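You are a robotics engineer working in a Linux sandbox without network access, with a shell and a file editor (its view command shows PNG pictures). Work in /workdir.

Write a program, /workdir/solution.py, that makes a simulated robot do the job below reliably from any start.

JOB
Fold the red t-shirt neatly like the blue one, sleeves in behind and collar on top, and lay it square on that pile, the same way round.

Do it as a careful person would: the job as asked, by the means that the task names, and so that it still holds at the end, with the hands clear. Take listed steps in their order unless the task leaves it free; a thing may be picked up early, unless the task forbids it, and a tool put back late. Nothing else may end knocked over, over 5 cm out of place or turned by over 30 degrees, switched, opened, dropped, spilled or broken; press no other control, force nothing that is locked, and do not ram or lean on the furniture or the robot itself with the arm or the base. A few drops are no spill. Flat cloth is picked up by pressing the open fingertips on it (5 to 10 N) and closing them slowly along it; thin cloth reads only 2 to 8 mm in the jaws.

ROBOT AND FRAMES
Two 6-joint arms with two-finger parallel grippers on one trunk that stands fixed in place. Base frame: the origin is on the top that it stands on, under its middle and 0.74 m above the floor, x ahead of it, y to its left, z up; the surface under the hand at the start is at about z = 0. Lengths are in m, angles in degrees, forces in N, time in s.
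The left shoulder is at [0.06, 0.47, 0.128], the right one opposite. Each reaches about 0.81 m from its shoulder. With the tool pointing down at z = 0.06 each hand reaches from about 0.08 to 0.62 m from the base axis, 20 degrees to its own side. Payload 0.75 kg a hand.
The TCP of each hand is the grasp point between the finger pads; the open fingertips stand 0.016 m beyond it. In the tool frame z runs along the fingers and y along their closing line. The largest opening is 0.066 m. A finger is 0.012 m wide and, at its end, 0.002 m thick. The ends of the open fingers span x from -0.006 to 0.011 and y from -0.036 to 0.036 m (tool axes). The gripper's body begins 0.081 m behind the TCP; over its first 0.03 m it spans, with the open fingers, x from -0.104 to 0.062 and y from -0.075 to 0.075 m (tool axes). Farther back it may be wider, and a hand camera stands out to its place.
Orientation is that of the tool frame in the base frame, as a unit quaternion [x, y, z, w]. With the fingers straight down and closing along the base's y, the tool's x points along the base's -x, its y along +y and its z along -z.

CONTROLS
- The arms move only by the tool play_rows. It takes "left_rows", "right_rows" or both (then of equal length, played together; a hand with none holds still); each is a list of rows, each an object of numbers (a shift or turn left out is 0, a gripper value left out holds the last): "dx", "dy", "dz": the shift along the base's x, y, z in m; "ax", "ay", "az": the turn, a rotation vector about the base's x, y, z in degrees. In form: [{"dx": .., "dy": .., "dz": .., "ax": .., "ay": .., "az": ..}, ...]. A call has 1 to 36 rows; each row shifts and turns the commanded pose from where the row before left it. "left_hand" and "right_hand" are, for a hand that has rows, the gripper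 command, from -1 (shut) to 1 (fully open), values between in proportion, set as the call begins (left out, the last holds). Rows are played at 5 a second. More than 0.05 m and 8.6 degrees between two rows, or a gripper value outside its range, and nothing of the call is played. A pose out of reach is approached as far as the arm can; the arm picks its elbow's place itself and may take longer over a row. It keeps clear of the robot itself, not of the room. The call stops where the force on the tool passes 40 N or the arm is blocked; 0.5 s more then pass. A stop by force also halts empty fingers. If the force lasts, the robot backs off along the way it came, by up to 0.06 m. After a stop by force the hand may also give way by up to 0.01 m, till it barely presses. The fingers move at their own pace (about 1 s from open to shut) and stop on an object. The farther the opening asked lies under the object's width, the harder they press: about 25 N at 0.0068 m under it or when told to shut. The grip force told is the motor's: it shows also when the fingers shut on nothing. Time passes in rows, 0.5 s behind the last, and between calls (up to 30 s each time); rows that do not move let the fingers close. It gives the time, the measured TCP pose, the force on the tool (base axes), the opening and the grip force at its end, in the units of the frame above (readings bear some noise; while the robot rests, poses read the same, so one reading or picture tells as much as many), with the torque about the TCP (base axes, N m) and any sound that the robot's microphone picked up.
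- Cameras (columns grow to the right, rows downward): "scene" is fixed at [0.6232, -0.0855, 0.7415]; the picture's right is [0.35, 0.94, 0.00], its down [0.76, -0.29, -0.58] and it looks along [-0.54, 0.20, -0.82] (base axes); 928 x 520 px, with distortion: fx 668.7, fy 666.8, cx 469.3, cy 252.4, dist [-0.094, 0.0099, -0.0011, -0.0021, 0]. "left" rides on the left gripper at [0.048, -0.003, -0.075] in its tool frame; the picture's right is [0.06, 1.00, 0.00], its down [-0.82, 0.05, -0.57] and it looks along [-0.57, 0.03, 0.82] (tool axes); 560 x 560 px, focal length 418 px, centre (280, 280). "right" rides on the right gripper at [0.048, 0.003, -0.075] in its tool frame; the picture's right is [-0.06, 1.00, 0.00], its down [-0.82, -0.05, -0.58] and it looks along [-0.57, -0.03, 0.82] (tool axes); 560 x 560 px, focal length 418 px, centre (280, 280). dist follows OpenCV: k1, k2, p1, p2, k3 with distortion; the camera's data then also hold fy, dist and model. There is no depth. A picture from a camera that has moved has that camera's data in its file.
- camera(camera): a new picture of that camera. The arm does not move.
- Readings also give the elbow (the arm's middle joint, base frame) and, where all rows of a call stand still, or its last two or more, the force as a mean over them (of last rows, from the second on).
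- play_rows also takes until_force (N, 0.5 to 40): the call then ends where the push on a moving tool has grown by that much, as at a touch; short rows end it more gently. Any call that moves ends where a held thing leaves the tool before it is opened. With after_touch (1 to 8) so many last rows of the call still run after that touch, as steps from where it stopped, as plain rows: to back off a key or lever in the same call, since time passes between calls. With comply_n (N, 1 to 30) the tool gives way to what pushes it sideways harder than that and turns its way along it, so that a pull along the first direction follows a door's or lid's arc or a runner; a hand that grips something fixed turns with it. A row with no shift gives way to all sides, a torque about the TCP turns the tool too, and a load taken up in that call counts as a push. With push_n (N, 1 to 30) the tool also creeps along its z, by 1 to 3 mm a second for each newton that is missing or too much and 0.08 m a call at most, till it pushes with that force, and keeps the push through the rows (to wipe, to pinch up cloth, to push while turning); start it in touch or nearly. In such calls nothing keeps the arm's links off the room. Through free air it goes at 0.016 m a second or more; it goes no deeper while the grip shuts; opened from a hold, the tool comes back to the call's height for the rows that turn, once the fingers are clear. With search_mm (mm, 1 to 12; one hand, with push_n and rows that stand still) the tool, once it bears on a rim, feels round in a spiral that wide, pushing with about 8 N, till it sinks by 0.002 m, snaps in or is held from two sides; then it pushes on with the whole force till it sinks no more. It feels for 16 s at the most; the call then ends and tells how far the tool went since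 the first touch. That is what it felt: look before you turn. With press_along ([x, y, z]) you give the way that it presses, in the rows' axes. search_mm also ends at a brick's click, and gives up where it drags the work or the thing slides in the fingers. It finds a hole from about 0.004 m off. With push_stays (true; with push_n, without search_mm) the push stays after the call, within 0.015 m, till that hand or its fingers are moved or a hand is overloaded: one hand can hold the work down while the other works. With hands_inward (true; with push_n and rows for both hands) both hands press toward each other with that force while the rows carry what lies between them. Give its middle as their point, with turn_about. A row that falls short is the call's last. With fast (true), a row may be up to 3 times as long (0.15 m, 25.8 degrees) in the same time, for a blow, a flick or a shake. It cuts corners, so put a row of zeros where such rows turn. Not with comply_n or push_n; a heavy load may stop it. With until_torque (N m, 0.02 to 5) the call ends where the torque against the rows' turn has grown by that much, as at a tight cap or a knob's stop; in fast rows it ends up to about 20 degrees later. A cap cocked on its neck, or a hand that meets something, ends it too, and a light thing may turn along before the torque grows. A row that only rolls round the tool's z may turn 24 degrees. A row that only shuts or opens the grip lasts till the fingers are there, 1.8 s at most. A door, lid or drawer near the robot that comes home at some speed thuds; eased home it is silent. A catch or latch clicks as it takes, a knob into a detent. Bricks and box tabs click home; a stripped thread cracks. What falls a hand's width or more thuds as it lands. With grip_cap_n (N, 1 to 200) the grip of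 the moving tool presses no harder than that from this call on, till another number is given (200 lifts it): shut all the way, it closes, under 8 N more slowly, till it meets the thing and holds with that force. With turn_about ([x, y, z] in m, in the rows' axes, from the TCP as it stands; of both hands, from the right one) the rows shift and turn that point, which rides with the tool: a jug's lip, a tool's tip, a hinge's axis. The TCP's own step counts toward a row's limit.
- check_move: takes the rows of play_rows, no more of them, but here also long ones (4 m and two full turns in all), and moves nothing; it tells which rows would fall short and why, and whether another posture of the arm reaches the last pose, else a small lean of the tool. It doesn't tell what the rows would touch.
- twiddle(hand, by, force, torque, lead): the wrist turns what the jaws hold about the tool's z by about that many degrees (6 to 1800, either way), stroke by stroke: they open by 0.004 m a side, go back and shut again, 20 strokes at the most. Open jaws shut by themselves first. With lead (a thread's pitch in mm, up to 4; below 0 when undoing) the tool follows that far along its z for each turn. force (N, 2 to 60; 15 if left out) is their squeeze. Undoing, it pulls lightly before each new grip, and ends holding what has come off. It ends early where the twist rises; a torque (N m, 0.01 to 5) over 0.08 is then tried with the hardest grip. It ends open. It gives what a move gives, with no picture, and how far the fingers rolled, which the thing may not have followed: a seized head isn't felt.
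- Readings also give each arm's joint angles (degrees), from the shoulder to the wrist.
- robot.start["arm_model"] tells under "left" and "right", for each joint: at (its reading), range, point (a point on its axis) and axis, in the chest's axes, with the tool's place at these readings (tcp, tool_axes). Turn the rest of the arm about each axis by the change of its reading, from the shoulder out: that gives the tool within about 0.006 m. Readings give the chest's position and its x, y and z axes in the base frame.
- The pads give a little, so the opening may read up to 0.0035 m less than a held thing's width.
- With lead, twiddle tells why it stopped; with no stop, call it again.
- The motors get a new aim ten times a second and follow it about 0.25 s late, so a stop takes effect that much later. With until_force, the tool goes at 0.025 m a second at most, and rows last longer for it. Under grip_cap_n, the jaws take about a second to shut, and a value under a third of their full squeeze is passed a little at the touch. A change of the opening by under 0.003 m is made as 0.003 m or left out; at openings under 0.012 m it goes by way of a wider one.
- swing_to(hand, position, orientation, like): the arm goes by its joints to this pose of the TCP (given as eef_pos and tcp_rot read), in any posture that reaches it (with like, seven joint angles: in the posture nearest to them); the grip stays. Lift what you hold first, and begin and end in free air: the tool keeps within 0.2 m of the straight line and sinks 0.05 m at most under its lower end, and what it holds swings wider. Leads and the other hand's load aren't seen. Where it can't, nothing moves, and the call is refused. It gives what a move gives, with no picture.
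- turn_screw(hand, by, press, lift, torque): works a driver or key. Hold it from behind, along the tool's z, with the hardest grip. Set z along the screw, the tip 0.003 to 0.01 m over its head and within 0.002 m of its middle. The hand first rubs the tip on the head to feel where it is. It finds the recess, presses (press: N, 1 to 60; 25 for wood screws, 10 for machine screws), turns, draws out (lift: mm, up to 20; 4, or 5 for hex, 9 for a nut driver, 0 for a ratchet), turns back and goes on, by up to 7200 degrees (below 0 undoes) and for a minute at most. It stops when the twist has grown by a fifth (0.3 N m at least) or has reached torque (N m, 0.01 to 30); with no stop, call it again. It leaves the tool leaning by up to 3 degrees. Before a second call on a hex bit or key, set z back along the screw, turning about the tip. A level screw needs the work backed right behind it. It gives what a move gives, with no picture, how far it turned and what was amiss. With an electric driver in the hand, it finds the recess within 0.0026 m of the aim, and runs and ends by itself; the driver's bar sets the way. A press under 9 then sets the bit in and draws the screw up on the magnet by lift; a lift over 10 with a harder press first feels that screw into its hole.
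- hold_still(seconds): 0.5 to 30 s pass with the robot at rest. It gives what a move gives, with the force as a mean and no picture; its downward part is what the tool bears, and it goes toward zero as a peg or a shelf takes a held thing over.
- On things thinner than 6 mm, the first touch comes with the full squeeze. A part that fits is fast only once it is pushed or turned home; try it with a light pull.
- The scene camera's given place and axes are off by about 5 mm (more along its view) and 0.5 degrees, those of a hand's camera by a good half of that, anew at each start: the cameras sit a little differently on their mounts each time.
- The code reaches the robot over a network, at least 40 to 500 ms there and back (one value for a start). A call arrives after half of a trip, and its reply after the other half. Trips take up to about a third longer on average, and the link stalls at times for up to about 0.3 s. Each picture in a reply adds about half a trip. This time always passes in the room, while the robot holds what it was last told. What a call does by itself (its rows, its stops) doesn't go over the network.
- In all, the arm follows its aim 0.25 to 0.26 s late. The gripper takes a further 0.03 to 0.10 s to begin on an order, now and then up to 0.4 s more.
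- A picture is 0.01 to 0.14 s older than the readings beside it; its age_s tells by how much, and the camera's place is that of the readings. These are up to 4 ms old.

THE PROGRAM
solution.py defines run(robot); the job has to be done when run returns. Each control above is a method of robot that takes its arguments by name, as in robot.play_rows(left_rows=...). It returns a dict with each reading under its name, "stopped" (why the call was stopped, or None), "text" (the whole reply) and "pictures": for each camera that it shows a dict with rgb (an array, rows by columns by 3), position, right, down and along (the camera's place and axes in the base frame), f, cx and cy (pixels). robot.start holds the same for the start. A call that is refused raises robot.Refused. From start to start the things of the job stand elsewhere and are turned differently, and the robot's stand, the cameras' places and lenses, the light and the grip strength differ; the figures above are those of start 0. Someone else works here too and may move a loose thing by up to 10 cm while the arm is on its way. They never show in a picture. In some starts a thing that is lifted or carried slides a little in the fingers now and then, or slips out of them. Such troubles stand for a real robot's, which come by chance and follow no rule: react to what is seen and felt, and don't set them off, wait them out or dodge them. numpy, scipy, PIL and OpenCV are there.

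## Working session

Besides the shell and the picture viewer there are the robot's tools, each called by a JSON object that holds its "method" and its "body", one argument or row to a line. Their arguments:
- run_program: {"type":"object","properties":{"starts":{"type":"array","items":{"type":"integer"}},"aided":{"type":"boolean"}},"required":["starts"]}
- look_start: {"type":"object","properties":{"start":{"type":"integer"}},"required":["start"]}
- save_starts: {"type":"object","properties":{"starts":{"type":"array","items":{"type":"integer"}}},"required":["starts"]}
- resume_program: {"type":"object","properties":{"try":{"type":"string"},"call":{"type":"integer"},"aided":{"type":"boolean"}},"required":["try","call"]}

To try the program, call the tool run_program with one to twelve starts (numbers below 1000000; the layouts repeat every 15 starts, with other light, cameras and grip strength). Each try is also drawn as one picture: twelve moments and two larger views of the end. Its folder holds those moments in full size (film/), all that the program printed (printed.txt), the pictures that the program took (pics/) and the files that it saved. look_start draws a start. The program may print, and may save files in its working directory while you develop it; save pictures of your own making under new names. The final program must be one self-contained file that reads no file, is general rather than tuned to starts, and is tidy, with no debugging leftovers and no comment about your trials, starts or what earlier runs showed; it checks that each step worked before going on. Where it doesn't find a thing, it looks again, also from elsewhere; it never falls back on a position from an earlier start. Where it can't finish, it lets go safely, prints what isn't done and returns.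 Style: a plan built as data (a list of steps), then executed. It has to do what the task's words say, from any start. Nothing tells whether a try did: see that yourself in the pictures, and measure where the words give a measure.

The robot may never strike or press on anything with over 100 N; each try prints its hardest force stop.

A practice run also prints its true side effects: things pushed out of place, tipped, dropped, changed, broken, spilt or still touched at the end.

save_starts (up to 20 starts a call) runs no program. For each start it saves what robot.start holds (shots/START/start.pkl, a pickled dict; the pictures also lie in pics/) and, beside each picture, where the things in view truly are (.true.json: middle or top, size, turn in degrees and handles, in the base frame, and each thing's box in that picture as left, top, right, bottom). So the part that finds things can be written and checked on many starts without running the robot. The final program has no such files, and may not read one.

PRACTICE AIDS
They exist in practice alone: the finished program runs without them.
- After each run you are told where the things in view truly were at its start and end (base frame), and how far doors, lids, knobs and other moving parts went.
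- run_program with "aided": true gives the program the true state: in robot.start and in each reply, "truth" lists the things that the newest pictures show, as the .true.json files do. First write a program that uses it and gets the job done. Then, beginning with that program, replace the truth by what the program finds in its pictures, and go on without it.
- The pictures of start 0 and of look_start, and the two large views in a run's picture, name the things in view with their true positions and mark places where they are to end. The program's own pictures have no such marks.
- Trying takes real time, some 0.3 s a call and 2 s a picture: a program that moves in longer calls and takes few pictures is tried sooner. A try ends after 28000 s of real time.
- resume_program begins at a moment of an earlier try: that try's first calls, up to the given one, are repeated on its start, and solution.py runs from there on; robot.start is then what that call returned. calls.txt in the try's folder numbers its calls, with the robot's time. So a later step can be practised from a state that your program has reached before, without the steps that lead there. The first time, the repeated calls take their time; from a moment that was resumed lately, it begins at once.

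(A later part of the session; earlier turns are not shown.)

```bash
cd /workdir; cat dev/hook.py dev/exp.py dev/build.py dev/top.py dev/lib.py dev/fake.py
```

```text
# ---- development hook
import pickle, time, traceback, collections
VAR = {}
TAG = ['start']; T0 = time.time()
np.set_printoptions(precision=3, suppress=True, linewidth=200, legacy='1.25')
def _f(a):
    if isinstance(a, (float, np.floating)): return '%.3f' % a
    if isinstance(a, (list, tuple)): return '(' + ' '.join(map(_f, a)) + ')'
    return str(a)
def note(*a):
    with open('log.txt', 'a') as f: f.write('[%d] %s ' % (time.time() - T0, TAG[0]) + ' '.join(map(_f, a)) + '\n')
class Spy:
    def __init__(s, r):
        s.r = r; s.start = r.start; s.Refused = r.Refused; s.last = r.start; s.n = 0; s.truth = {}; s.keep(r.start)
    def keep(s, r):
        for t in r.get('truth') or []: s.truth[t['name']] = t
    def play_rows(s, **k):
        s.n += 1; before = s.last; r = s.last = s.r.play_rows(**k)
        o = []
        for h in HANDS:
            if h + '_rows' in k:
                g = np.array(before[h + '_eef_pos']) + np.sum([[x['dx'], x['dy'], x['dz']] for x in k[h + '_rows']], 0)
                p = as_pose(h, np.array(r[h + '_eef_pos']), Rotation.from_quat(r[h + '_tcp_rot']))
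                o += [h[0], p[:3], p[3:].round().astype(int), 'e', ((p[:3] - g) * 1000).round().astype(int), 'F', np.round(r[h + '_force']).astype(int), 'w%.1f' % (1000 * r[h + '_width'])]
        note('#%d t%.0f' % (s.n, r['t']), *o, r['stopped'] or '', *[l for l in r['text'].split('\n') if 'reach' in l or 'sound' in l])
        return r
    def camera(s, camera):
        s.n += 1; r = s.r.camera(camera=camera); s.keep(r)
        near = camera != 'scene' and s.last[camera + '_eef_pos'][2] < .3
        pickle.dump(dict(r, last={k: v for k, v in s.last.items() if k != 'pictures'}), open(f'shot_{s.n:03d}_{camera}_{"near" * bool(near)}{TAG[0]}.pkl', 'wb'))
        if camera != 'left' and not near: note('#%d truth' % s.n, {k: v for k, v in s.truth.get('red merino t-shirt', {}).items() if k not in ('name', 'box', 'centre')})
        return r
def dev_run(job, names):
    for name in names:
        TAG[0] = name.replace('_', '')
        try: getattr(job, name)()
        except Exception as e:
            note('FAIL', traceback.format_exc()); print('FAIL', name, repr(e)[:100]); TAG[0] = 'fail'; job.arms.view('scene'); return False
    return True
_take = Job.take
def take(self, grasps, opening, push=6):
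    t = VAR.get('scoop')
    if not t or TAG[0] != 'layonpile': return _take(self, grasps, opening, push)
    f = turned(unit(grasps['left'][:2] - grasps['right'][:2]), -90); G = {}
    for h, g in grasps.items():
        tip = g[:3] + attitude(g).apply([0, 0, .016]); tip[2] = 0
        R = leaning(f * t) * attitude(g); low = min((R.apply([0, s * .033, .016]) for s in (1, -1)), key=lambda p: p[2])
        p = as_pose(h, tip - np.r_[f * .03, 0] - low, R); p[3] = g[3] + wrap(p[3] - g[3]); G[h] = p
    self.arms.hover(G, .066); self.arms.press(G, 3)
    self.arms.play([self.arms.moved(HANDS, f * .04)], step=.01, push_n=2, press_along=[0, 0, -1]); self.arms.view('right')
    self.arms.play([self.arms.moved(HANDS)], opening=0); self.arms.view('right')
Job.take = take
def run(robot):
    spy = Spy(robot); job = Job(spy)
    key = tuple(np.round(robot.start['left_eef_pos'], 4)); s = KEYS.get(key)
    VAR.update(TABLE_OF_VARS.get(s, {})); note('start', s, VAR)
    if dev_run(job, ['survey']):
        note(job.pile, job.room, job.bench)
        dev_run(job, ['spread', 'lay_flat', 'fold_first_side', 'fold_second_side', 'fold_across', 'slide_aside', 'fetch_pile', 'lay_on_pile', 'return_pile'])
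TABLE_OF_VARS = {0: dict(), 12: dict(scoop=30), 4: dict(op2=.06, deep=.05), 10: dict(tuck=0, tuck2=0), 6: dict(op2=.06, deep=.05, tuck2=0), 3: dict(), 9: dict(op2=.035, deep=.028),
  11: dict(inset=.028, inset2=.025), 13: dict(scoop=30, tuck2=0), 14: dict(inset=.028, op=.066, inset2=.025)}
import glob,sys,pickle,numpy as np
parts=[open(f).read() for f in sorted(glob.glob('/workdir/src/*.py'))]
if len(sys.argv)>1:
    K={tuple(float(x) for x in np.round(pickle.load(open(f,'rb'))['left_eef_pos'],4)):int(f.split('/')[-2]) for f in glob.glob('/workdir/shots/*/start.pkl')}
    parts+=[open('/workdir/dev/hook.py').read(),'KEYS='+repr(K)+'\n']+[open('/workdir/dev/'+f).read() for f in sys.argv[1:]]
s='\n\n'.join(parts); compile(s,'s','exec'); open('/workdir/solution.py','w').write(s)
# top.py cols size half  RUN:start:tag ...   (tag: registered top view; =pattern: raw picture; ~pattern raw crop round shirt)
from lib import *
cols,size,half=int(sys.argv[1]),int(sys.argv[2]),float(sys.argv[3])
ims=[];lab=[]
for it in sys.argv[4:]:
  run,ss,tags=it.split(':')
  for s in ss.split(','):
   D=(glob.glob(f'/workdir/runs/{int(run):03d}_start{s}')+glob.glob(f'/workdir/runs/{int(run):03d}_*'))[0]
   for tag in tags.split(','):
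    if tag[0] in '=~':
        for f in sorted(glob.glob(f'{D}/shot_*{tag[1:]}*.pkl')):
            v=loadview(f); im=v.rgb; T=v.truth.get('red merino t-shirt')
            if tag[0]=='~':
                n,l,st,ce=cv2.connectedComponentsWithStats(v.red.astype(np.uint8))
                if n>1:
                    k=1+st[1:,4].argmax(); h=min(260,max(st[k,2:4])//2+30); c=np.clip(st[k,:2]+st[k,2:4]//2,h,np.array(im.shape[1::-1])-h); im=im[c[1]-h:c[1]+h,c[0]-h:c[0]+h]
            if v.axes[1][2]>.3: im=im[::-1,::-1]
            ims.append(cv2.resize(im,(size,size),interpolation=cv2.INTER_AREA if len(im)>size else cv2.INTER_CUBIC)[::-1,::-1]); lab.append(f'{run} {s} {v.name}')
        continue
    fs=[f for f in sorted(glob.glob(f'{D}/shot_*_{tag}.pkl')) if 'scene' not in f][-2:] if not tag.isdigit() else [f for f in sorted(glob.glob(f'{D}/shot_*.pkl')) if int(f.split('shot_')[1][:3]) in (int(tag)-1,int(tag)) and 'scene' not in f]
    if not fs: ims.append(np.zeros((size,size,3))); lab.append(f'{run} {s} {tag} none'); continue
    w=[loadview(f) for f in fs]; register(w); z=.05 if 'end' in tag or 'pile' in tag else .008
    S=Shape(w,'red',z); c=S.box(X)[0]; g=Grid(c-half,c+half,2*half/size)
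    A=[v.from_above(('rgb','clear'),g,z) for v in w]
    if z>.02: im=A[-1][0]
    else: im=sum(a*m[...,None] for a,m in A)/np.maximum(1,sum(m*1. for a,m in A))[...,None]
    im=np.ascontiguousarray(im); T=w[-1].truth.get('red merino t-shirt')
    if T:
        for q in T['own_corners']+[T['neck']]: dot(im,g,q)
    for x in np.arange(0,.7,.05):
        for y in np.arange(-.8,.5,.05): dot(im,g,(x,y),(255,255,255),0)
    ims.append(im); lab.append(f'{run} {s} {tag} %.3f x %.3f'%S.box(X)[2:]+(' z%.3f'%T['top_z'] if T else ''))
show(ims,cols,lab)
import glob,pickle,sys,time,json
for _f in sorted(glob.glob('/workdir/src/*.py')): exec(compile(open(_f).read(),_f,'exec'))
np.set_printoptions(precision=3,suppress=True,linewidth=170)
def loadview(f):
    r=pickle.load(open(f,'rb')); c,p=list(r['pictures'].items())[0]
    v=View(p) if c=='scene' else View(p,r['last'][c+'_eef_pos'],r['last'][c+'_width'])
    v.truth={t['name']:t for t in r.get('truth') or []}; v.name=f.split('shot_')[1][:-4]; v.last=r['last']; v.cam=c
    return v
def startviews(s):
    S=pickle.load(open(f'/workdir/shots/{s}/start.pkl','rb'))
    return {c:View(p) if c=='scene' else View(p,S[c+'_eef_pos'],S[c+'_width']) for c,p in S['pictures'].items()}
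def show(ims,cols,labels=None,flip=True,scale=1):
    o=[]
    for k,i in enumerate(ims):
        i=np.clip(i,0,255).astype(np.uint8)
        if i.ndim==2: i=np.dstack([i]*3)
        i=np.ascontiguousarray(i[::-1,::-1] if flip else i)
        if scale!=1: i=cv2.resize(i,None,fx=scale,fy=scale,interpolation=cv2.INTER_AREA if scale<1 else cv2.INTER_CUBIC)
        if labels: cv2.putText(i,labels[k],(3,13),0,.45,(255,255,255),1)
        o.append(i)
    while len(o)%cols: o.append(o[0]*0)
    cv2.imwrite('/workdir/pics/m.png',np.vstack([np.hstack(o[i:i+cols]) for i in range(0,len(o),cols)])[...,::-1])
def dot(im,g,xy,col=(0,255,0),r=2):
    p=(np.array(xy)[:2]-g.low)/g.cell; cv2.circle(im,(int(round(p[1])),int(round(p[0]))),r,col,-1)
# dry run: ideal arm, pictures replayed from an earlier try (checks for crashes, reach, clearance)
import sys,glob,pickle,os,numpy as np
os.makedirs('/tmp/fake',exist_ok=True); os.chdir('/tmp/fake'); os.system('rm -f *')
exec(open('/workdir/solution.py').read())
class Fake:
    Refused=KeyboardInterrupt
    def __init__(s,start,pics):
        s.start=pickle.load(open(f'/workdir/shots/{start}/start.pkl','rb')); s.r={k:v for k,v in s.start.items() if k!='pictures'}; s.r['text']=''; s.pics=pics
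    def play_rows(s,**k):
        r=s.r=dict(s.r); n=len(k.get('left_rows') or k['right_rows']); worst=[1,0,0,0]
        for i in range(n):
            for h in HANDS:
                if h+'_rows' in k:
                    x=k[h+'_rows'][i]; d=np.array([x[a] for a in ('dx','dy','dz')]); a=np.array([x[a] for a in ('ax','ay','az')]); m=3 if k.get('fast') else 1
                    assert np.linalg.norm(d)<=.05*m and np.linalg.norm(a)<=8.6*m
                    r[h+'_eef_pos']=r[h+'_eef_pos']+d; r[h+'_tcp_rot']=(Rotation.from_rotvec(a,degrees=True)*Rotation.from_quat(r[h+'_tcp_rot'])).as_quat()
                    if h+'_hand' in k: r[h+'_width']=max(.003,(k[h+'_hand']+1)*.033)
            P={h:as_pose(h,np.array(r[h+'_eef_pos']),Rotation.from_quat(r[h+'_tcp_rot'])) for h in HANDS}; worst[0]=min(worst[0],gap_between(P))
            for h in HANDS:
                w,_,p,ro=posture(h,P[h]); worst[1:]=np.maximum(worst[1:],[np.linalg.norm(w),p,abs(ro)])
        if worst[0]<.012 or worst[1]>.597 or worst[2]>123 or worst[3]>170: print('  !!',TAG[0],np.array(worst),P)
        return r
    def camera(s,camera): return s.pics(s,camera)

YP={0:-.384,1:-.534,2:-.534,3:-.584,4:-.434,5:-.584,6:-.284,7:-.584,8:-.534,9:-.534,10:-.434,11:-.184,12:-.384,13:-.484,14:-.484}
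class FV:
    def __init__(s,P): s.P=P
    def from_above(s,layers,grid=TABLE,z=0):
        def m(p): return cv2.fillPoly(np.zeros(grid.shape,np.uint8),[np.round((np.array(p)-grid.low)/grid.cell).astype(np.int32)[:,::-1]],1)>0
        L=dict(red=m(s.P['red']),blue=m(s.P['blue']),clear=np.ones(grid.shape,bool)); L['wood']=~L['blue']&(grid.xy[...,1]<YP[st]+.715)
        return [L[l] for l in layers]
def rect(c,a,b): return np.array(c)+np.array([(-a,-b),(a,-b),(a,b),(-a,b)])/2
def views_of(self,target,hands=HANDS,scene=False):
    self.park([h for h in HANDS if h not in hands])
    self.arms.play([self.arms.raised(hands,.15),{h:view_pose(h,target,len(hands)==2) for h in hands}],step=.07,turn=16,opening=.066,fast=True)
    t=TAG[0]; y=self.bench[1]; R=self.arms.robot
    if t=='survey': W['blue']=rect((.335 if st in(1,9) else .385,YP[st]),.19,.172); W['red']=np.array([(.1,0),(.01,.11),(-.09,0),(.03,-.11)])+(.36,YP[st]+.39)
    if t=='spread': W['red']=rect((.34,y),.26,.29)
    if t=='layflat': W['red']=rect((.315,y),.36,.29); W['c']=np.array([.45,y])
    if t=='foldfirstside': W['y']=target[1]; W['red']=rect((.32,target[1]),.24,.365); W['c']=np.array([.27,target[1]])
    if t=='foldsecondside': W['red']=rect((.298,W['y']),.17,.385)
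    if t=='foldacross': W['red']=rect(target,.2,.172)
    if t=='slideaside': W['red']=rect((.535,target[1]),.2,.172)
    if t=='fetchpile' and np.allclose(target,MEETING): W['blue']=rect(target,.19,.172)
    if t in('layonpile','returnpile'): W['red']=rect(target,.2,.172)
    return [FV(W)]
Job.views_of=views_of; Arms.view=lambda s,c,p=None:FV(W)
Shape.collar=lambda s,up,spine:(W.get('c'),.8 if s.colour=='red' else up[0])
for st in map(int,sys.argv[1:]):
    W=dict(red=rect((.36,YP[st]+.39),.2,.2),blue=rect((0,0),0,0)); print('start',st); run(Fake(st,None))
```

```bash
cd /workdir; ls runs | tail -30; cut -c1-230 runs/009_start9/log.txt | grep -v truth
```

```text
006_start11
006_start12
006_start3
006_start4
006_start6
006_start9
007_start0
007_start10
007_start11
007_start12
007_start13
007_start14
007_start3
007_start4
007_start6
007_start9
008_start0
008_start11
008_start3
008_start9
009_start0
009_start10
009_start11
009_start12
009_start13
009_start14
009_start3
009_start4
009_start6
009_start9
[0] start start 9 {'op2': 0.035, 'deep': 0.028}
[3] survey #1 t3 l [0.221 0.103 0.476] [ 81   4 -72] e [ 3  0 -4] F [-1  2 -4] w66.0 r [ 0.342 -0.186  0.477] [-90  -1  46] e [ 2 -2 -3] F [-4 -2 -5] w66.0 
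[15] survey #5 t9 l [0.326 0.296 0.359] [-1  8 -1] e [-4 -4  9] F [ 0 -1  2] w66.0 
[17] survey #6 t12 r [ 0.457 -0.537  0.439] [-174   33   -5] e [ 3  1 -1] F [5 0 5] w66.0 
[23] survey #8 t14 r [ 0.455 -0.409  0.439] [-157   40    6] e [ 0 -1 -1] F [4 0 4] w66.0 
[26] survey ([ 0.333 -0.533] [0.999 0.044] 0.189 0.173) (-0.470 0.200) [ 0.34  -0.055]
[31] spread #10 t19 l [ 0.269 -0.082  0.167] [-44  17 -16] e [ 0  7 -9] F [-3  8 -2] w45.0 r [ 0.409 -0.235  0.179] [-45 -18  18] e [-7 -3  3] F [-3 -1 -1] w45.0 
[33] spread #11 t21 l [ 0.271 -0.089  0.081] [-45  18 -17] e [ 2 -1  5] F [0 0 2] w45.0 r [ 0.417 -0.233  0.08 ] [-44 -17  17] e [1 0 4] F [ 1 -1  1] w45.0 
[46] spread #14 t23 l [ 0.27  -0.088  0.024] [-44  17 -17] e [1 1 0] F [0 1 1] w45.0 r [ 0.417 -0.233  0.024] [-44 -17  17] e [0 0 0] F [0 0 1] w45.0 
[68] spread #15 t24 l [ 0.269 -0.089  0.02 ] [-44  17 -17] e [-1 -1 -3] F [-1  2 11] w45.5 r [ 0.418 -0.231  0.019] [-44 -17  17] e [ 1  2 -4] F [ 1 -1 10] w44.5 
[85] spread #16 t25 l [ 0.269 -0.089  0.02 ] [-44  17 -17] e [0 0 0] F [-2  2  8] w45.5 r [ 0.418 -0.231  0.019] [-44 -17  17] e [0 0 0] F [ 1 -1 10] w44.5 
[194] spread #17 t31 l [ 0.268 -0.09   0.021] [-44  17 -17] e [-1 -2  0] F [-1  2  4] w3.9 r [ 0.417 -0.231  0.019] [-44 -17  17] e [-1  1  0] F [2 0 9] w3.6 
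[280] spread #18 t35 l [0.49  0.167 0.314] [-87   3 -31] e [ 0 -3 -6] F [-8  2 -5] w3.8 r [ 0.51  -0.277  0.312] [-87  -1  30] e [ 0  3 -8] F [-7 -1 -4] w3.3 
[322] spread #19 t38 l [0.199 0.171 0.037] [-88   2 -30] e [0 3 7] F [ 2 -3  0] w3.8 r [ 0.221 -0.28   0.04 ] [-87  -9  20] e [ 1 -3  9] F [0 0 2] w3.3 
[337] spread #20 t40 l [0.199 0.171 0.037] [-88   2 -30] e [-1  0 -1] F [ 0 -2  1] w39.8 r [ 0.217 -0.284  0.035] [-87 -11  18] e [-4 -4 -4] F [-2 -2  0] w40.3 
[340] spread #21 t41 l [0.196 0.173 0.109] [-88   1 -30] e [-2  3 -8] F [ 1  0 -3] w39.8 r [ 0.217 -0.283  0.11 ] [-87 -11  17] e [-1  0 -5] F [ 0 -1 -2] w40.3 
[343] spread #22 t45 l [0.262 0.117 0.481] [ 79   4 -68] e [ 3 -6  1] F [-4  2 -3] w65.8 r [ 0.269 -0.122  0.479] [-86   6  61] e [ 7  3 -1] F [-1 -2 -4] w66.0 
[348] layflat hem [ 0.454 -0.046] [ 1.    -0.022] 0.005 0.288 (([0.042 0.999] 0.004) ([ 0.038 -0.999] 0.005))
[353] layflat #25 t52 l [0.442 0.091 0.177] [-90  -2 -10] e [1 6 1] F [-6  5 -3] w35.8 r [ 0.429 -0.175  0.178] [89 -1 10] e [-6 -1  2] F [-4 -3 -2] w36.0 
[355] layflat #26 t53 l [0.442 0.086 0.08 ] [-92   0 -12] e [0 0 4] F [0 0 1] w35.8 r [ 0.437 -0.173  0.08 ] [90  1 12] e [1 1 4] F [0 0 0] w36.0 
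[362] layflat #29 t55 l [0.442 0.086 0.024] [-91   0 -12] e [0 0 0] F [ 1 -1  2] w35.8 r [ 0.436 -0.175  0.024] [89  1 12] e [ 0 -1  0] F [0 1 2] w36.0 
[374] layflat #30 t56 l [0.442 0.085 0.017] [-91   0 -12] e [ 1 -1 -8] F [2 0 4] w35.9 r [ 0.437 -0.174  0.022] [89  1 12] e [ 1  1 -2] F [-1 -1 11] w36.3 
[390] layflat #31 t58 l [0.439 0.081 0.017] [-92   0 -13] e [-4 -4  0] F [-1  0  7] w2.8 r [ 0.437 -0.173  0.022] [89  1 13] e [0 1 0] F [-3 -1  9] w2.9 
[443] layflat #32 t62 l [0.543 0.07  0.393] [-90  41 -44] e [ 3 -2 -7] F [1 0 3] w2.5 r [ 0.543 -0.18   0.388] [90 34 30] e [  3   1 -13] F [1 2 2] w2.8 
[474] layflat #33 t66 l [0.149 0.075 0.031] [-91  30 -10] e [-1  4  9] F [ 0 -2  1] w2.5 r [ 0.147 -0.183  0.032] [90 31 10] e [-3 -2 10] F [0 0 2] w2.8 
[485] layflat #34 t67 l [0.151 0.076 0.029] [-90  31 -10] e [ 1  1 -1] F [1 1 2] w19.5 r [ 0.148 -0.185  0.031] [90 31 10] e [ 1 -2 -1] F [ 1 -1  2] w19.8 
[496] layflat #35 t68 l [0.097 0.079 0.099] [-91  15  -9] e [ -4   3 -11] F [-1 -1 -3] w19.5 r [ 0.1   -0.189  0.105] [91 31  9] e [ 1 -4 -6] F [ 0  1 -2] w19.8 
[500] layflat #36 t72 l [0.27  0.121 0.484] [ 82   6 -66] e [ 4 -5  4] F [-3  2 -4] w65.8 r [ 0.257 -0.115  0.478] [-86   5  59] e [-1  7 -2] F [-3 -1 -4] w65.9 
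[504] foldfirstside hem [ 0.128 -0.051] [-0.999 -0.044] 0.003 0.282 (([ 0.004 -1.   ] 0.002) ([-0.044  0.999] 0.007))
[504] foldfirstside collar [ 0.457 -0.051] 0.814
[510] foldfirstside #39 t81 l [0.468 0.022 0.173] [-179   25   -5] e [-2  3 -3] F [-5  7 -2] w35.8 r [0.149 0.013 0.177] [ 0 -2 -1] e [ 0 -4  1] F [-1 -6 -3] w35.9 
[512] foldfirstside #40 t82 l [0.464 0.018 0.078] [-180   18    0] e [-5 -1  2] F [-4  6  1] w35.8 r [0.15  0.017 0.081] [0 0 1] e [1 0 5] F [0 1 2] w35.9 
[517] foldfirstside #43 t84 l [0.471 0.018 0.027] [-180   19   -1] e [ 2 -1  3] F [ 0 -1  2] w35.8 r [0.149 0.017 0.024] [1 0 0] e [-1  0  0] F [0 2 2] w35.9 
[529] foldfirstside #44 t86 l [0.472 0.018 0.02 ] [-180   19   -1] e [ 1 -1 -7] F [ 0 -1  6] w35.9 r [0.149 0.018 0.018] [1 0 0] e [ 0  1 -6] F [0 0 8] w35.4 
[542] foldfirstside #45 t87 l [0.473 0.017 0.02 ] [-180   19   -1] e [1 0 0] F [ 2 -4  8] w35.9 r [0.149 0.018 0.018] [1 0 0] e [0 0 0] F [0 0 7] w35.4 
[593] foldfirstside #46 t93 l [0.474 0.019 0.02 ] [-179   19    0] e [ 1  2 -1] F [ 1 -1  6] w7.7 r [0.148 0.018 0.018] [1 0 0] e [-1  0 -1] F [-2 -1  4] w2.3 
[651] foldfirstside #47 t100 l [0.542 0.107 0.363] [-89  34 -35] e [ 2 -2 -7] F [-3  1 -1] w4.0 r [ 0.539 -0.217  0.362] [90 26 24] e [-1  3 -8] F [-6 -2 -4] w2.1 
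[678] foldfirstside #48 t103 l [0.21  0.113 0.032] [-90  16 -11] e [ 0  3 10] F [ 1 -2  2] w3.9 r [ 0.211 -0.221  0.033] [90 16 11] e [ 1 -2 11] F [1 1 2] w2.1 
[684] foldfirstside #49 t104 l [0.209 0.114 0.031] [-90  16 -11] e [ 0  1 -1] F [ 1 -1  2] w19.9 r [ 0.21  -0.223  0.032] [90 16 11] e [ 0 -1 -1] F [0 1 2] w20.1 
[691] foldfirstside #50 t106 l [0.159 0.117 0.1  ] [-90  16  -9] e [  0   3 -10] F [ 0  0 -2] w19.9 r [ 0.16  -0.227  0.104] [90 14  5] e [-1 -4 -8] F [ 0  0 -3] w20.1 
[696] foldfirstside #51 t110 l [0.264 0.119 0.484] [ 81   6 -66] e [ 1 -6  4] F [-3  2 -4] w66.0 r [ 0.265 -0.12   0.479] [-84   5  60] e [ 1  6 -1] F [-2 -2 -4] w66.0 
[699] foldsecondside side1 [ 0.196 -0.035] [-0.999 -0.05 ] 0.004 0.072 0.758
[704] foldsecondside #54 t116 l [0.348 0.116 0.178] [-86  -1  -7] e [-2  5  2] F [-4  4 -3] w36.0 r [ 0.365 -0.19   0.182] [92 -2  8] e [ 0 -3  6] F [0 0 2] w36.0 
[706] foldsecondside #55 t118 l [0.353 0.11  0.08 ] [-87   1  -9] e [ 2 -1  4] F [0 0 2] w36.0 r [ 0.364 -0.187  0.077] [93  0  9] e [-1  0  1] F [ 0 -1  1] w36.0 
[713] foldsecondside #58 t120 l [0.35  0.112 0.025] [-87   1  -9] e [0 0 1] F [2 0 2] w36.0 r [ 0.363 -0.187  0.023] [93  0  9] e [-2  0 -1] F [0 0 2] w36.0 
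[725] foldsecondside #59 t121 l [0.35  0.111 0.018] [-87   1  -9] e [ 0 -1 -7] F [1 0 6] w35.9 r [ 0.365 -0.185  0.021] [93  0  9] e [ 2  2 -2] F [-1 -1 13] w35.8 
[778] foldsecondside #60 t127 l [0.35  0.11  0.018] [-87   1  -9] e [ 0 -1  0] F [0 2 6] w4.7 r [ 0.366 -0.185  0.021] [93  0 10] e [1 1 0] F [-1 -1 10] w4.2 
[799] foldsecondside #61 t130 l [0.203 0.102 0.166] [-87   0  -9] e [  1  -2 -10] F [ 3 -4  0] w4.5 r [ 0.218 -0.196  0.167] [93 -2  9] e [ 0 -2 -9] F [2 3 0] w2.3 
[817] foldsecondside #62 t132 l [0.356 0.114 0.029] [-86 -14 -12] e [-1  2  6] F [ 1 -1  2] w4.3 r [ 0.369 -0.189  0.024] [ 92 -16  10] e [-3 -3  1] F [1 1 4] w2.4 
[825] foldsecondside #63 t133 l [0.355 0.114 0.027] [-87 -14 -12] e [ 0  1 -2] F [ 2 -2  1] w20.3 r [ 0.369 -0.189  0.023] [ 92 -15  10] e [ 1  0 -1] F [2 2 1] w20.4 
[833] foldsecondside #64 t135 l [0.4   0.114 0.1  ] [-87 -15 -11] e [-5 -3 -8] F [-3  2 -1] w20.3 r [ 0.414 -0.185  0.097] [ 93 -16  10] e [-5  1 -6] F [-3 -2 -1] w20.4 
[837] foldsecondside #65 t139 l [0.249 0.109 0.479] [ 83   3 -64] e [11 -3 -1] F [ 1  1 -3] w65.8 r [ 0.235 -0.101  0.478] [-85   1  59] e [11  4 -2] F [ 1 -1 -3] w65.6 
[840] foldacross strip [ 0.286 -0.041] [-0.05   0.999] 0.380 0.183 collar off 0.003 0.738
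[844] foldacross #68 t144 l [ 0.22  -0.043  0.181] [ 2 21  2] e [-6  6  5] F [-1  8 -2] w59.8 r [ 0.34  -0.048  0.182] [  2 -21   6] e [-6 -6  6] F [-5 -7 -2] w59.6 
[847] foldacross #69 t146 l [ 0.222 -0.051  0.079] [ 2 21  1] e [-4 -2  3] F [1 0 2] w59.8 r [ 0.346 -0.042  0.079] [  3 -21  -1] e [0 0 3] F [-1 -2  0] w59.6 
[853] foldacross #72 t148 l [ 0.226 -0.048  0.025] [ 3 21  1] e [0 0 1] F [-1  0  2] w59.8 r [ 0.345 -0.043  0.025] [  3 -21  -1] e [-1 -1  1] F [1 0 2] w59.6 
[863] foldacross #73 t149 l [ 0.227 -0.049  0.025] [ 3 21  0] e [ 1 -1 -1] F [-1 -1 10] w60.0 r [ 0.345 -0.043  0.02 ] [  3 -21  -1] e [ 0  0 -4] F [ 3  1 11] w59.0 
[872] foldacross #74 t150 l [ 0.227 -0.049  0.025] [ 3 21  0] e [0 0 0] F [-1  1 10] w60.1 r [ 0.345 -0.043  0.02 ] [  3 -21  -1] e [0 0 0] F [ 0 -1  9] w59.1 
[891] foldacross #75 t153 l [ 0.23  -0.049  0.023] [ 3 22  0] e [ 3  0 -1] F [-1 -2 10] w3.7 r [ 0.343 -0.041  0.02 ] [  4 -21  -1] e [-2  2 -1] F [2 1 7] w4.5 
[934] foldacross #76 t159 l [0.509 0.027 0.222] [-89   9 -38] e [ -1   0 -13] F [-6  4 -1] w3.4 r [ 0.511 -0.08   0.225] [-90   4  32] e [  1   1 -10] F [1 2 0] w4.1 
[952] foldacross #77 t162 l [0.309 0.031 0.029] [-90  20 -29] e [2 4 1] F [ 2 -4 -1] w3.4 r [ 0.309 -0.087  0.031] [-90  20  29] e [ 2 -5  3] F [2 2 0] w4.1 
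[962] foldacross #78 t163 l [0.309 0.031 0.029] [-91  20 -29] e [0 0 0] F [ 0 -2 -1] w25.4 r [ 0.308 -0.088  0.03 ] [-90  21  29] e [-1 -1 -1] F [ 2  2 -1] w25.1 
[971] foldacross #79 t165 l [0.259 0.032 0.103] [-91  20 -28] e [ 0  1 -6] F [ 0  0 -3] w25.4 r [ 0.258 -0.089  0.104] [-87  20  28] e [ 0 -1 -6] F [ 0  0 -3] w25.1 
[975] foldacross #80 t169 l [0.295 0.138 0.488] [ 79   7 -65] e [ 2 -7  8] F [-4  2 -4] w65.4 r [ 0.283 -0.129  0.487] [-83   7  67] e [2 8 7] F [-2 -1 -4] w66.0 
[978] foldacross packet [ 0.389 -0.039] [0.999 0.044] 0.206 0.196
[981] slideaside #83 t173 l [0.331 0.302 0.359] [ 1  9 -1] e [1 2 9] F [1 0 2] w65.4 
[984] slideaside #84 t176 r [ 0.432 -0.058  0.173] [2 3 5] e [-2 -5 -3] F [-5 -6 -2] w66.0 
[985] slideaside #85 t178 r [ 0.434 -0.053  0.081] [3 1 1] e [1 0 5] F [0 1 1] w66.0 
[990] slideaside #86 t179 r [ 0.434 -0.052  0.027] [3 0 0] e [0 1 3] F [2 1 7] w65.8 
[1002] slideaside #87 t180 r [ 0.434 -0.052  0.027] [3 0 0] e [0 0 0] F [2 1 6] w65.7 
[1021] slideaside #88 t183 r [ 0.566 -0.09   0.029] [ 1 24  1] e [-9 16  2] F [ 2  6 10] w66.0 
[1034] slideaside #89 t186 l [0.322 0.163 0.474] [ 73  10 -72] e [ 6  0 -6] F [ 4 -2  2] w65.4 r [ 0.361 -0.204  0.47 ] [-80   8  63] e [ 15 -13 -10] F [3 2 3] w66.0 
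[1040] fetchpile #92 t190 l [0.324 0.299 0.358] [ 0  8 -1] e [-6 -1  9] F [0 0 2] w65.4 
[1043] fetchpile #93 t193 r [ 0.46  -0.444  0.441] [-160   34    2] e [1 2 1] F [6 1 4] w66.0 
[1050] fetchpile #95 t199 r [ 0.336 -0.659  0.184] [91 -2 23] e [-5 -4  8] F [0 0 2] w66.0 
[1052] fetchpile #96 t201 r [ 0.339 -0.655  0.077] [92 -1 24] e [-2  0  1] F [0 0 2] w66.0 
[1053] fetchpile #97 t202 r [ 0.341 -0.654  0.024] [92  0 24] e [0 1 0] F [ 1 -1  2] w66.0 
[1055] fetchpile #98 t204 r [ 0.341 -0.654  0.021] [92  0 24] e [ 0  0 -3] F [1 0 2] w66.0 
[1058] fetchpile #99 t205 r [ 0.337 -0.639  0.02 ] [91 -1 24] e [-3 -2 -6] F [ 4 -3 -1] w66.0 
[1060] fetchpile #100 t206 r [ 0.338 -0.598  0.027] [91 -1 24] e [ 0 -1  1] F [ 3 -2 -2] w66.0 
[1065] fetchpile #101 t208 r [ 0.328 -0.468  0.028] [91  0 24] e [ 0 -1  2] F [ 4 -3 -1] w66.0 
[1069] fetchpile #102 t210 r [ 0.318 -0.338  0.029] [91  0 24] e [ 0 -1  3] F [-1 -1  2] w66.0 
[1074] fetchpile #103 t212 r [ 0.308 -0.226  0.022] [90  0 24] e [-1 -2 -4] F [-2 -3  2] w66.0 
[1076] fetchpile #104 t214 r [ 0.306 -0.264  0.116] [90 -1 23] e [-2  3 -6] F [ 0  0 -2] w66.0 
[1079] fetchpile #105 t217 r [ 0.269 -0.121  0.442] [225  26  50] e [8 3 2] F [-2 -3 -3] w66.0 
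[1082] fetchpile #107 t219 r [ 0.352 -0.192  0.438] [209  40  38] e [ 1  3 -2] F [2 1 0] w66.0 
[1083] fetchpile pile ([ 0.289 -0.133] [0.986 0.165] 0.189 0.170)
[1089] layonpile #109 t226 l [0.446 0.01  0.168] [-95   0 -25] e [ 1  7 -8] F [-8  7 -2] w35.4 r [ 0.427 -0.122  0.177] [-95   1  22] e [-6 -5  1] F [-6 -4 -1] w35.0 
[1090] layonpile #110 t227 l [0.446 0.002 0.083] [-96  -2 -22] e [ 0 -1  7] F [1 0 2] w35.4 r [ 0.439 -0.12   0.082] [-97   3  21] e [ 5 -2  6] F [0 0 2] w35.0 
[1096] layonpile #113 t229 l [0.446 0.004 0.023] [-96  -2 -21] e [ 0  1 -1] F [-1  1  3] w35.4 r [ 0.435 -0.117  0.028] [-96   3  22] e [2 1 4] F [1 0 6] w35.0 
[1106] layonpile #114 t231 l [0.447 0.002 0.021] [-95  -1 -21] e [ 1 -2 -3] F [0 1 8] w35.2 r [ 0.436 -0.117  0.027] [-96   3  22] e [ 1  0 -1] F [ 0 -1  7] w35.0 
[1117] layonpile #115 t232 l [0.447 0.002 0.02 ] [-96  -1 -22] e [ 0  0 -1] F [ 2 -1  6] w2.2 r [ 0.437 -0.116  0.027] [-96   3  22] e [0 1 0] F [ 0 -2  8] w6.1 
[1137] layonpile #116 t236 l [ 0.395 -0.064  0.253] [-81  11 -38] e [  1  -4 -23] F [ 6 -8  2] w2.1 r [ 0.411 -0.165  0.259] [-81  -7  27] e [ -1   4 -17] F [5 2 1] w5.7 
[1152] layonpile #117 t238 l [ 0.191 -0.088  0.087] [-81  25 -26] e [-3  5 18] F [1 0 2] w2.1 r [ 0.209 -0.205  0.084] [-80  10  22] e [-3 -3 15] F [0 0 2] w5.7 
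[1161] layonpile #118 t240 l [ 0.191 -0.088  0.086] [-81  25 -26] e [1 0 0] F [1 0 0] w25.1 r [ 0.207 -0.209  0.079] [-80   9  19] e [-2 -4 -5] F [ 0 -2 -2] w24.7 
[1168] layonpile #119 t241 l [ 0.139 -0.097  0.146] [-82  17 -25] e [ -3   0 -20] F [-1  0 -2] w25.1 r [ 0.158 -0.216  0.153] [-80   5   9] e [ 0  1 -5] F [ 1 -1 -1] w24.7 
[1170] layonpile #120 t244 l [0.333 0.295 0.367] [ 1 11  1] e [ 3 -5 18] F [-2  2 -2] w25.1 r [ 0.33  -0.294  0.353] [0 8 0] e [0 6 3] F [-3 -2 -2] w24.7 
[1175] layonpile #121 t249 r [ 0.339 -0.176  0.437] [211  34  36] e [ 6  2 -3] F [3 3 4] w65.9 
[1177] layonpile laid [0.001 0.008] -4.500 0.213 0.202 0.844
[1181] returnpile #123 t255 r [ 0.271 -0.019  0.178] [-79   6 -11] e [-4 -6  2] F [-3 -8 -3] w65.9 
[1183] returnpile #124 t257 r [ 0.274 -0.015  0.076] [-81   3 -21] e [-1 -2  0] F [-2 -9 -1] w65.9 
[1188] returnpile #125 t258 r [ 0.276 -0.012  0.028] [-81   4 -20] e [1 1 4] F [0 0 1] w65.9 
[1191] returnpile #126 t259 r [ 0.276 -0.011  0.024] [-81   4 -20] e [ 0  1 -4] F [0 1 2] w65.9 
[1193] returnpile #127 t261 r [ 0.276 -0.011  0.019] [-81   4 -20] e [ 0  0 -5] F [1 0 2] w65.9 
[1196] returnpile #128 t262 r [ 0.272 -0.026  0.014] [-80   4 -24] e [ -5   4 -10] F [ 3  7 -1] w65.9 
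[1207] returnpile #129 t263 r [ 0.281 -0.071  0.023] [-81   3 -25] e [-2 -2 -1] F [ 2  7 -1] w65.9 
[1225] returnpile #130 t265 r [ 0.307 -0.198  0.034] [-85   3 -23] e [ 4  1 10] F [2 4 3] w65.9 
[1243] returnpile #131 t267 r [ 0.323 -0.313  0.034] [-85   4 -22] e [ 1 15 10] F [ 0 10 12] w65.9 
[1252] returnpile #132 t269 r [ 0.332 -0.355  0.035] [-85   4 -23] e [-4 74 10] F [ 0 -2  2] w65.8 stopped in row 5 (right hand): the force on the tool passed its limit at 40 N (the readings are from after the stop); the commanded
[1252] returnpile FAIL Traceback (most recent call last):
  File "solution.py", line 880, in dev_run
    try: getattr(job, name)()
         ~~~~~~~~~~~~~~~~~~^^
  File "solution.py", line 837, in return_pile
    self.push_pile(pile, self.home.middle, self.home.up)
    ~~~~~~~~~~~~~~^^^^^^^^^^^^^^^^^^^^^^^^^^^^^^^^^^^^^^
  File "solution.py", line 806, in push_pile
    self.arms.play([{hand: shifted(pusher(part), up=height)}], step=0.02)
    ~~~~~~~~~~~~~~^^^^^^^^^^^^^^^^^^^^^^^^^^^^^^^^^^^^^^^^^^^^^^^^^^^^^^^
  File "solution.py", line 472, in play
    raise Trouble(self.reading["stopped"])
<run_path>.Trouble: stopped in row 5 (right hand): the force on the tool passed its limit at 40 N (the readings are from after the stop); the commanded pose is now the measured one
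```

```bash
cd /workdir; grep truth runs/009_start9/log.txt | cut -c1-520 | tail -9; for s in 4 10; do grep -E "truth|laid" runs/009_start$s/log.txt | grep layonpile | cut -c1-520; done; cd dev; python3 top.py 4 400 0.16 9:4,9,10,6:foldacross 9:4,9,10,6:~right_layonpile
```

```text
[698] foldfirstside #53 truth {'corners': [[0.199, 0.129, 0.008], [0.21, -0.227, 0.003], [0.404, -0.201, 0.002], [0.483, 0.066, 0.006]], 'top_z': 0.041, 'own_corners': [[0.289, -0.213, 0.002], [0.395, -0.196, 0.002], [0.483, 0.066, 0.006], [0.311, 0.067, 0.001]], 'lies_open': 0.67, 'neck': [0.256, 0.135, 0.002]}
[840] foldsecondside #67 truth {'corners': [[0.21, 0.13, 0.013], [0.224, -0.232, 0.012], [0.383, -0.214, 0.014], [0.361, 0.133, 0.017]], 'top_z': 0.032, 'own_corners': [[0.292, -0.215, 0.002], [0.359, -0.208, 0.008], [0.271, 0.077, 0.009], [0.314, 0.062, 0.001]], 'lies_open': 0.52, 'neck': [0.271, 0.138, 0.002]}
[978] foldacross #82 truth {'corners': [[0.303, 0.048, 0.028], [0.296, -0.113, 0.017], [0.463, -0.125, 0.008], [0.468, 0.063, 0.021]], 'top_z': 0.045, 'own_corners': [[0.455, 0.021, 0.001], [0.421, -0.129, 0.002], [0.441, -0.065, 0.007], [0.43, -0.05, 0.018]], 'lies_open': 0.3, 'neck': [0.48, -0.013, 0.002]}
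[1036] slideaside #91 truth {'corners': [[0.423, -0.125, 0.021], [0.589, -0.167, 0.005], [0.624, 0.016, 0.022], [0.46, 0.034, 0.021]], 'top_z': 0.041, 'own_corners': [[0.599, -0.019, 0.002], [0.539, -0.167, 0.002], [0.573, -0.108, 0.004], [0.567, -0.097, 0.014]], 'lies_open': 0.31, 'neck': [0.626, -0.059, 0.002]}
[1045] fetchpile #94 truth {'corners': [[0.423, -0.125, 0.021], [0.589, -0.167, 0.005], [0.624, 0.016, 0.022], [0.46, 0.034, 0.021]], 'top_z': 0.041, 'own_corners': [[0.599, -0.019, 0.002], [0.539, -0.167, 0.002], [0.573, -0.108, 0.004], [0.567, -0.097, 0.014]], 'lies_open': 0.31, 'neck': [0.626, -0.059, 0.002]}
[1080] fetchpile #106 truth {'corners': [[0.423, -0.125, 0.021], [0.589, -0.167, 0.005], [0.624, 0.016, 0.022], [0.46, 0.034, 0.021]], 'top_z': 0.041, 'own_corners': [[0.599, -0.019, 0.002], [0.539, -0.167, 0.002], [0.573, -0.108, 0.004], [0.567, -0.097, 0.014]], 'lies_open': 0.31, 'neck': [0.626, -0.059, 0.002]}
[1083] fetchpile #108 truth {'corners': [[0.423, -0.125, 0.021], [0.589, -0.167, 0.005], [0.624, 0.016, 0.022], [0.46, 0.034, 0.021]], 'top_z': 0.041, 'own_corners': [[0.599, -0.019, 0.002], [0.539, -0.167, 0.002], [0.573, -0.108, 0.004], [0.567, -0.097, 0.014]], 'lies_open': 0.31, 'neck': [0.626, -0.059, 0.002]}
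[1176] layonpile #122 truth {'corners': [[0.193, -0.061, 0.055], [0.199, -0.224, 0.055], [0.376, -0.21, 0.049], [0.353, -0.023, 0.056]], 'top_z': 0.089, 'own_corners': [[0.356, -0.056, 0.042], [0.318, -0.201, 0.045], [0.346, -0.153, 0.048], [0.345, -0.132, 0.06]], 'lies_open': 0.31, 'neck': [0.389, -0.106, 0.043]}
[1255] fail #133 truth {'corners': [[0.238, -0.554, 0.029], [0.414, -0.564, 0.021], [0.419, -0.381, 0.068], [0.255, -0.396, 0.067]], 'top_z': 0.086, 'own_corners': [[0.418, -0.411, 0.047], [0.358, -0.545, 0.025], [0.392, -0.502, 0.033], [0.394, -0.485, 0.049]], 'lies_open': 0.32, 'neck': [0.445, -0.465, 0.036]}
[1368] layonpile #120 truth {'corners': [[0.191, -0.072, 0.064], [0.21, -0.225, 0.05], [0.374, -0.216, 0.06], [0.349, -0.026, 0.051]], 'top_z': 0.078, 'own_corners': [[0.35, -0.077, 0.056], [0.38, -0.165, 0.051], [0.343, -0.146, 0.061], [0.322, -0.133, 0.052]], 'lies_open': 0.28, 'neck': [0.374, -0.122, 0.052]}
[1371] layonpile #122 truth {'corners': [[0.191, -0.072, 0.064], [0.21, -0.225, 0.05], [0.374, -0.216, 0.06], [0.349, -0.026, 0.051]], 'top_z': 0.078, 'own_corners': [[0.35, -0.077, 0.056], [0.38, -0.165, 0.051], [0.343, -0.146, 0.061], [0.322, -0.133, 0.052]], 'lies_open': 0.28, 'neck': [0.374, -0.122, 0.052]}
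[1372] layonpile laid [-0.021 -0.008] 8.000 0.196 0.196 0.839
[1407] layonpile #125 truth {'corners': [[0.199, -0.205, 0.054], [0.364, -0.247, 0.016], [0.418, -0.044, 0.022], [0.234, -0.023, 0.038]], 'top_z': 0.067, 'own_corners': [[0.425, -0.081, 0.042], [0.358, -0.249, 0.002], [0.334, -0.168, 0.046], [0.343, -0.105, 0.045]], 'lies_open': 0.37, 'neck': [0.39, -0.118, 0.047]}
[1407] layonpile laid [-0.001  0.005] -11.500 0.197 0.249 0.820
```

View /workdir/pics/m.png

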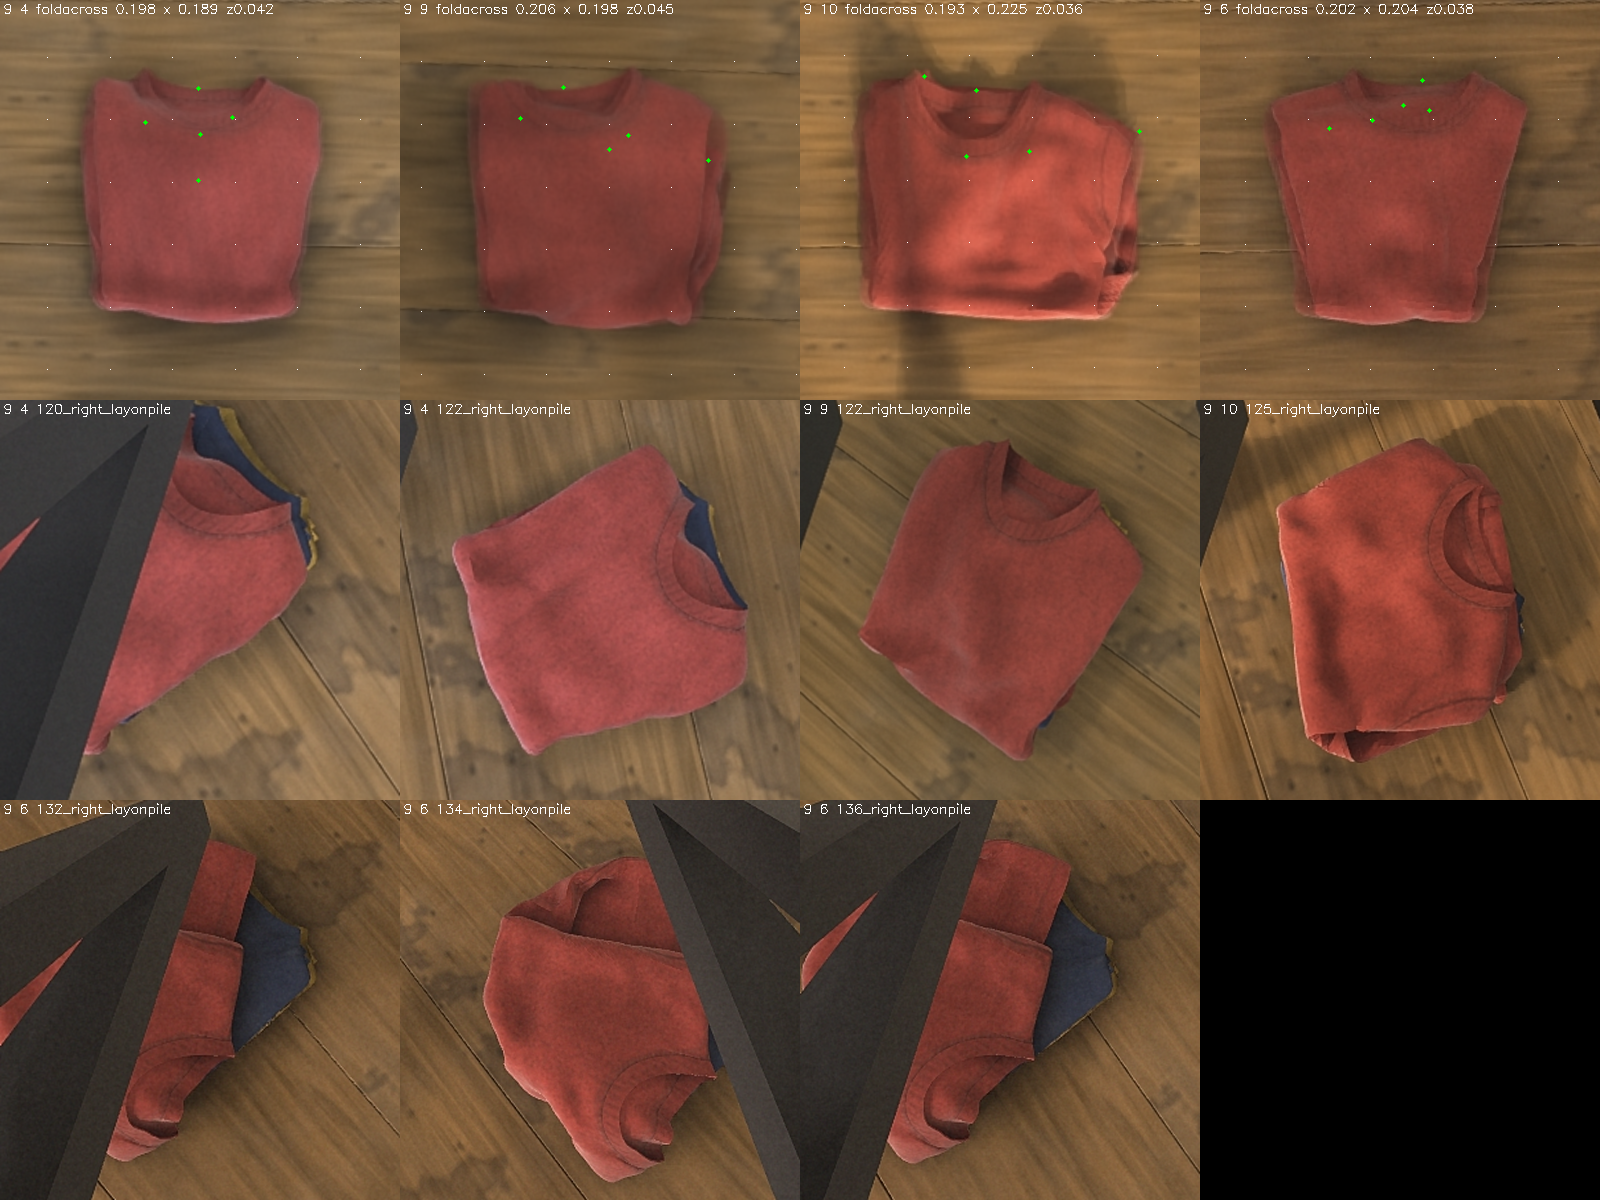

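```bash
cd /workdir/dev; python3 top.py 6 320 0.27 9:11,14,10,4,6,12:spread 9:11,14,10,4,6,12:layflat 7:11,14,10,4,6,12:spread 7:11,14,10,4,6,12:layflat; cd ..; for s in 11 14 10 4; do grep -E "spread #|layflat #" runs/009_start$s/log.txt | grep -E "w[0-9]\.[0-9] " | cut -c1-200; done
```

```text
[186] spread #14 t28 l [0.332 0.326 0.019] [111   8 -23] e [ 0  0 -1] F [-2 -1  6] w2.8 r [0.399 0.132 0.027] [91 -1 43] e [ 1  2 -1] F [-1 -3  4] w2.8 
[271] spread #15 t32 l [0.491 0.364 0.313] [ 93   0 -30] e [ 1  0 -7] F [-7 -1 -4] w2.8 r [ 0.513 -0.077  0.298] [72 11 41] e [  3   8 -22] F [6 5 2] w2.8 
[328] spread #16 t35 l [0.202 0.363 0.038] [ 92 -22 -11] e [2 1 8] F [ 0 -2  2] w2.8 r [ 0.216 -0.087  0.049] [73  0 30] e [-4 -5 19] F [ 3  7 -3] w2.8 
[397] layflat #28 t52 l [0.434 0.269 0.02 ] [-94   0 -13] e [ 1 -1 -1] F [-1 -1  9] w1.7 r [0.41  0.01  0.022] [87  1 12] e [-3  2 -1] F [1 1 4] w2.5 
[444] layflat #29 t56 l [0.541 0.271 0.391] [-90  30 -22] e [ 1  2 -9] F [ 0 -2  3] w1.4 r [0.542 0.014 0.388] [90 47 57] e [  2   4 -12] F [-8 -6 -5] w2.5 
[473] layflat #30 t60 l [0.148 0.271 0.027] [-90  22   8] e [-2  1  5] F [0 0 1] w1.4 r [0.148 0.009 0.035] [90 20 11] e [-2 -1 13] F [1 1 2] w2.5 
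[162] spread #14 t27 l [0.291 0.021 0.021] [-86   3 -25] e [-4 -3  0] F [0 0 9] w4.2 r [ 0.314 -0.17   0.015] [95 -3 24] e [-1 -1 -2] F [ 1 -1  2] w5.1 
[241] spread #15 t31 l [0.492 0.182 0.307] [-88   2 -31] e [ -1  -3 -13] F [-7  1 -5] w4.2 r [ 0.503 -0.254  0.315] [92 -1 30] e [-3 11 -5] F [-7  1 -5] w4.8 
[297] spread #16 t34 l [0.21  0.187 0.042] [-88   2 -30] e [ 6  5 12] F [ 1 -6  0] w4.2 r [ 0.22  -0.268  0.04 ] [92 -7 20] e [ 3 -6 10] F [1 4 1] w4.8 
[402] layflat #28 t53 l [0.391 0.084 0.019] [-80   2 -12] e [-2 -2  0] F [ 1 -1  6] w2.4 r [ 0.439 -0.17   0.014] [100  -2  12] e [-1  1 -1] F [0 0 3] w2.4 
[451] layflat #29 t57 l [0.542 0.086 0.387] [-90  39 -41] e [  2  -2 -13] F [-2  1 -2] w2.4 r [ 0.541 -0.164  0.39 ] [90 35 31] e [  1   5 -10] F [-6 -3 -4] w2.1 
[488] layflat #30 t61 l [0.15  0.091 0.036] [-91  31 -11] e [ 0  3 14] F [ 0 -2  3] w2.4 r [ 0.15  -0.17   0.034] [90 31 11] e [ 0 -2 12] F [0 2 1] w2.1 
[205] spread #17 t38 l [0.342 0.065 0.023] [-54  14 -20] e [-5 -3  1] F [-1  0  4] w2.9 r [ 0.466 -0.091  0.017] [127 -14  20] e [1 1 0] F [-1 -1  8] w3.2 
[296] spread #18 t42 l [0.493 0.185 0.313] [-86   2 -31] e [ 3  1 -7] F [-8  2 -5] w2.9 r [ 0.512 -0.261  0.309] [92  0 30] e [  2   4 -11] F [-9  0 -5] w2.9 
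[345] spread #19 t46 l [0.201 0.182 0.041] [-88   2 -30] e [ 1  0 10] F [ 2 -3  1] w2.9 r [ 0.22 -0.27  0.04] [93 -7 22] e [-1 -8 10] F [0 0 2] w2.9 
[410] layflat #31 t64 l [0.436 0.084 0.018] [-87   0 -13] e [-1  0 -1] F [-3  2  3] w1.6 r [ 0.448 -0.178  0.018] [93  0 13] e [0 2 0] F [ 0  1 11] w2.9 
[457] layflat #32 t68 l [0.544 0.085 0.391] [-90  39 -41] e [ 4 -4 -9] F [-3  3 -2] w1.6 r [ 0.541 -0.17   0.386] [90 34 31] e [  1  -1 -14] F [-7 -4 -6] w2.9 
[492] layflat #33 t72 l [0.147 0.09  0.034] [-91  31 -12] e [-2  1 12] F [ 0 -2  2] w1.6 r [ 0.152 -0.171  0.034] [90 31 11] e [ 2 -2 12] F [0 1 2] w2.9 
[157] spread #14 t27 l [0.404 0.06  0.017] [-82   4 -25] e [-2 -3  0] F [0 0 5] w3.7 r [ 0.432 -0.139  0.021] [99 -4 24] e [-5 -1 -1] F [-8 -5  9] w3.2 
[225] spread #15 t30 l [0.492 0.184 0.312] [-87   2 -30] e [ 2 -1 -8] F [-6  2 -4] w3.7 r [ 0.517 -0.262  0.313] [92  1 31] e [ 7  3 -7] F [-9 -1 -5] w3.0 
[272] spread #16 t34 l [0.202 0.186 0.037] [-88   2 -30] e [1 3 7] F [ 3 -3 -1] w3.7 r [ 0.219 -0.265  0.041] [93 -7 22] e [ 0 -3 11] F [2 0 1] w2.7 
[377] layflat #29 t53 l [0.445 0.101 0.017] [-90   0 -13] e [-3 -4  0] F [-1  2  9] w2.2 r [ 0.447 -0.161  0.021] [90  0 12] e [-1 -1 -1] F [-2 -2  7] w2.2 
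[423] layflat #30 t58 l [0.544 0.092 0.387] [-90  39 -41] e [  4   1 -13] F [1 0 2] w2.0 r [ 0.542 -0.168  0.39 ] [90 35 32] e [  2   2 -11] F [-3 -1 -2] w2.2 
[468] layflat #31 t61 l [0.146 0.09  0.032] [-90  31 -10] e [-4 -1 10] F [ 0 -2  1] w2.0 r [ 0.15  -0.173  0.034] [90 31 11] e [ 0 -2 12] F [-1  1  0] w2.2 
```

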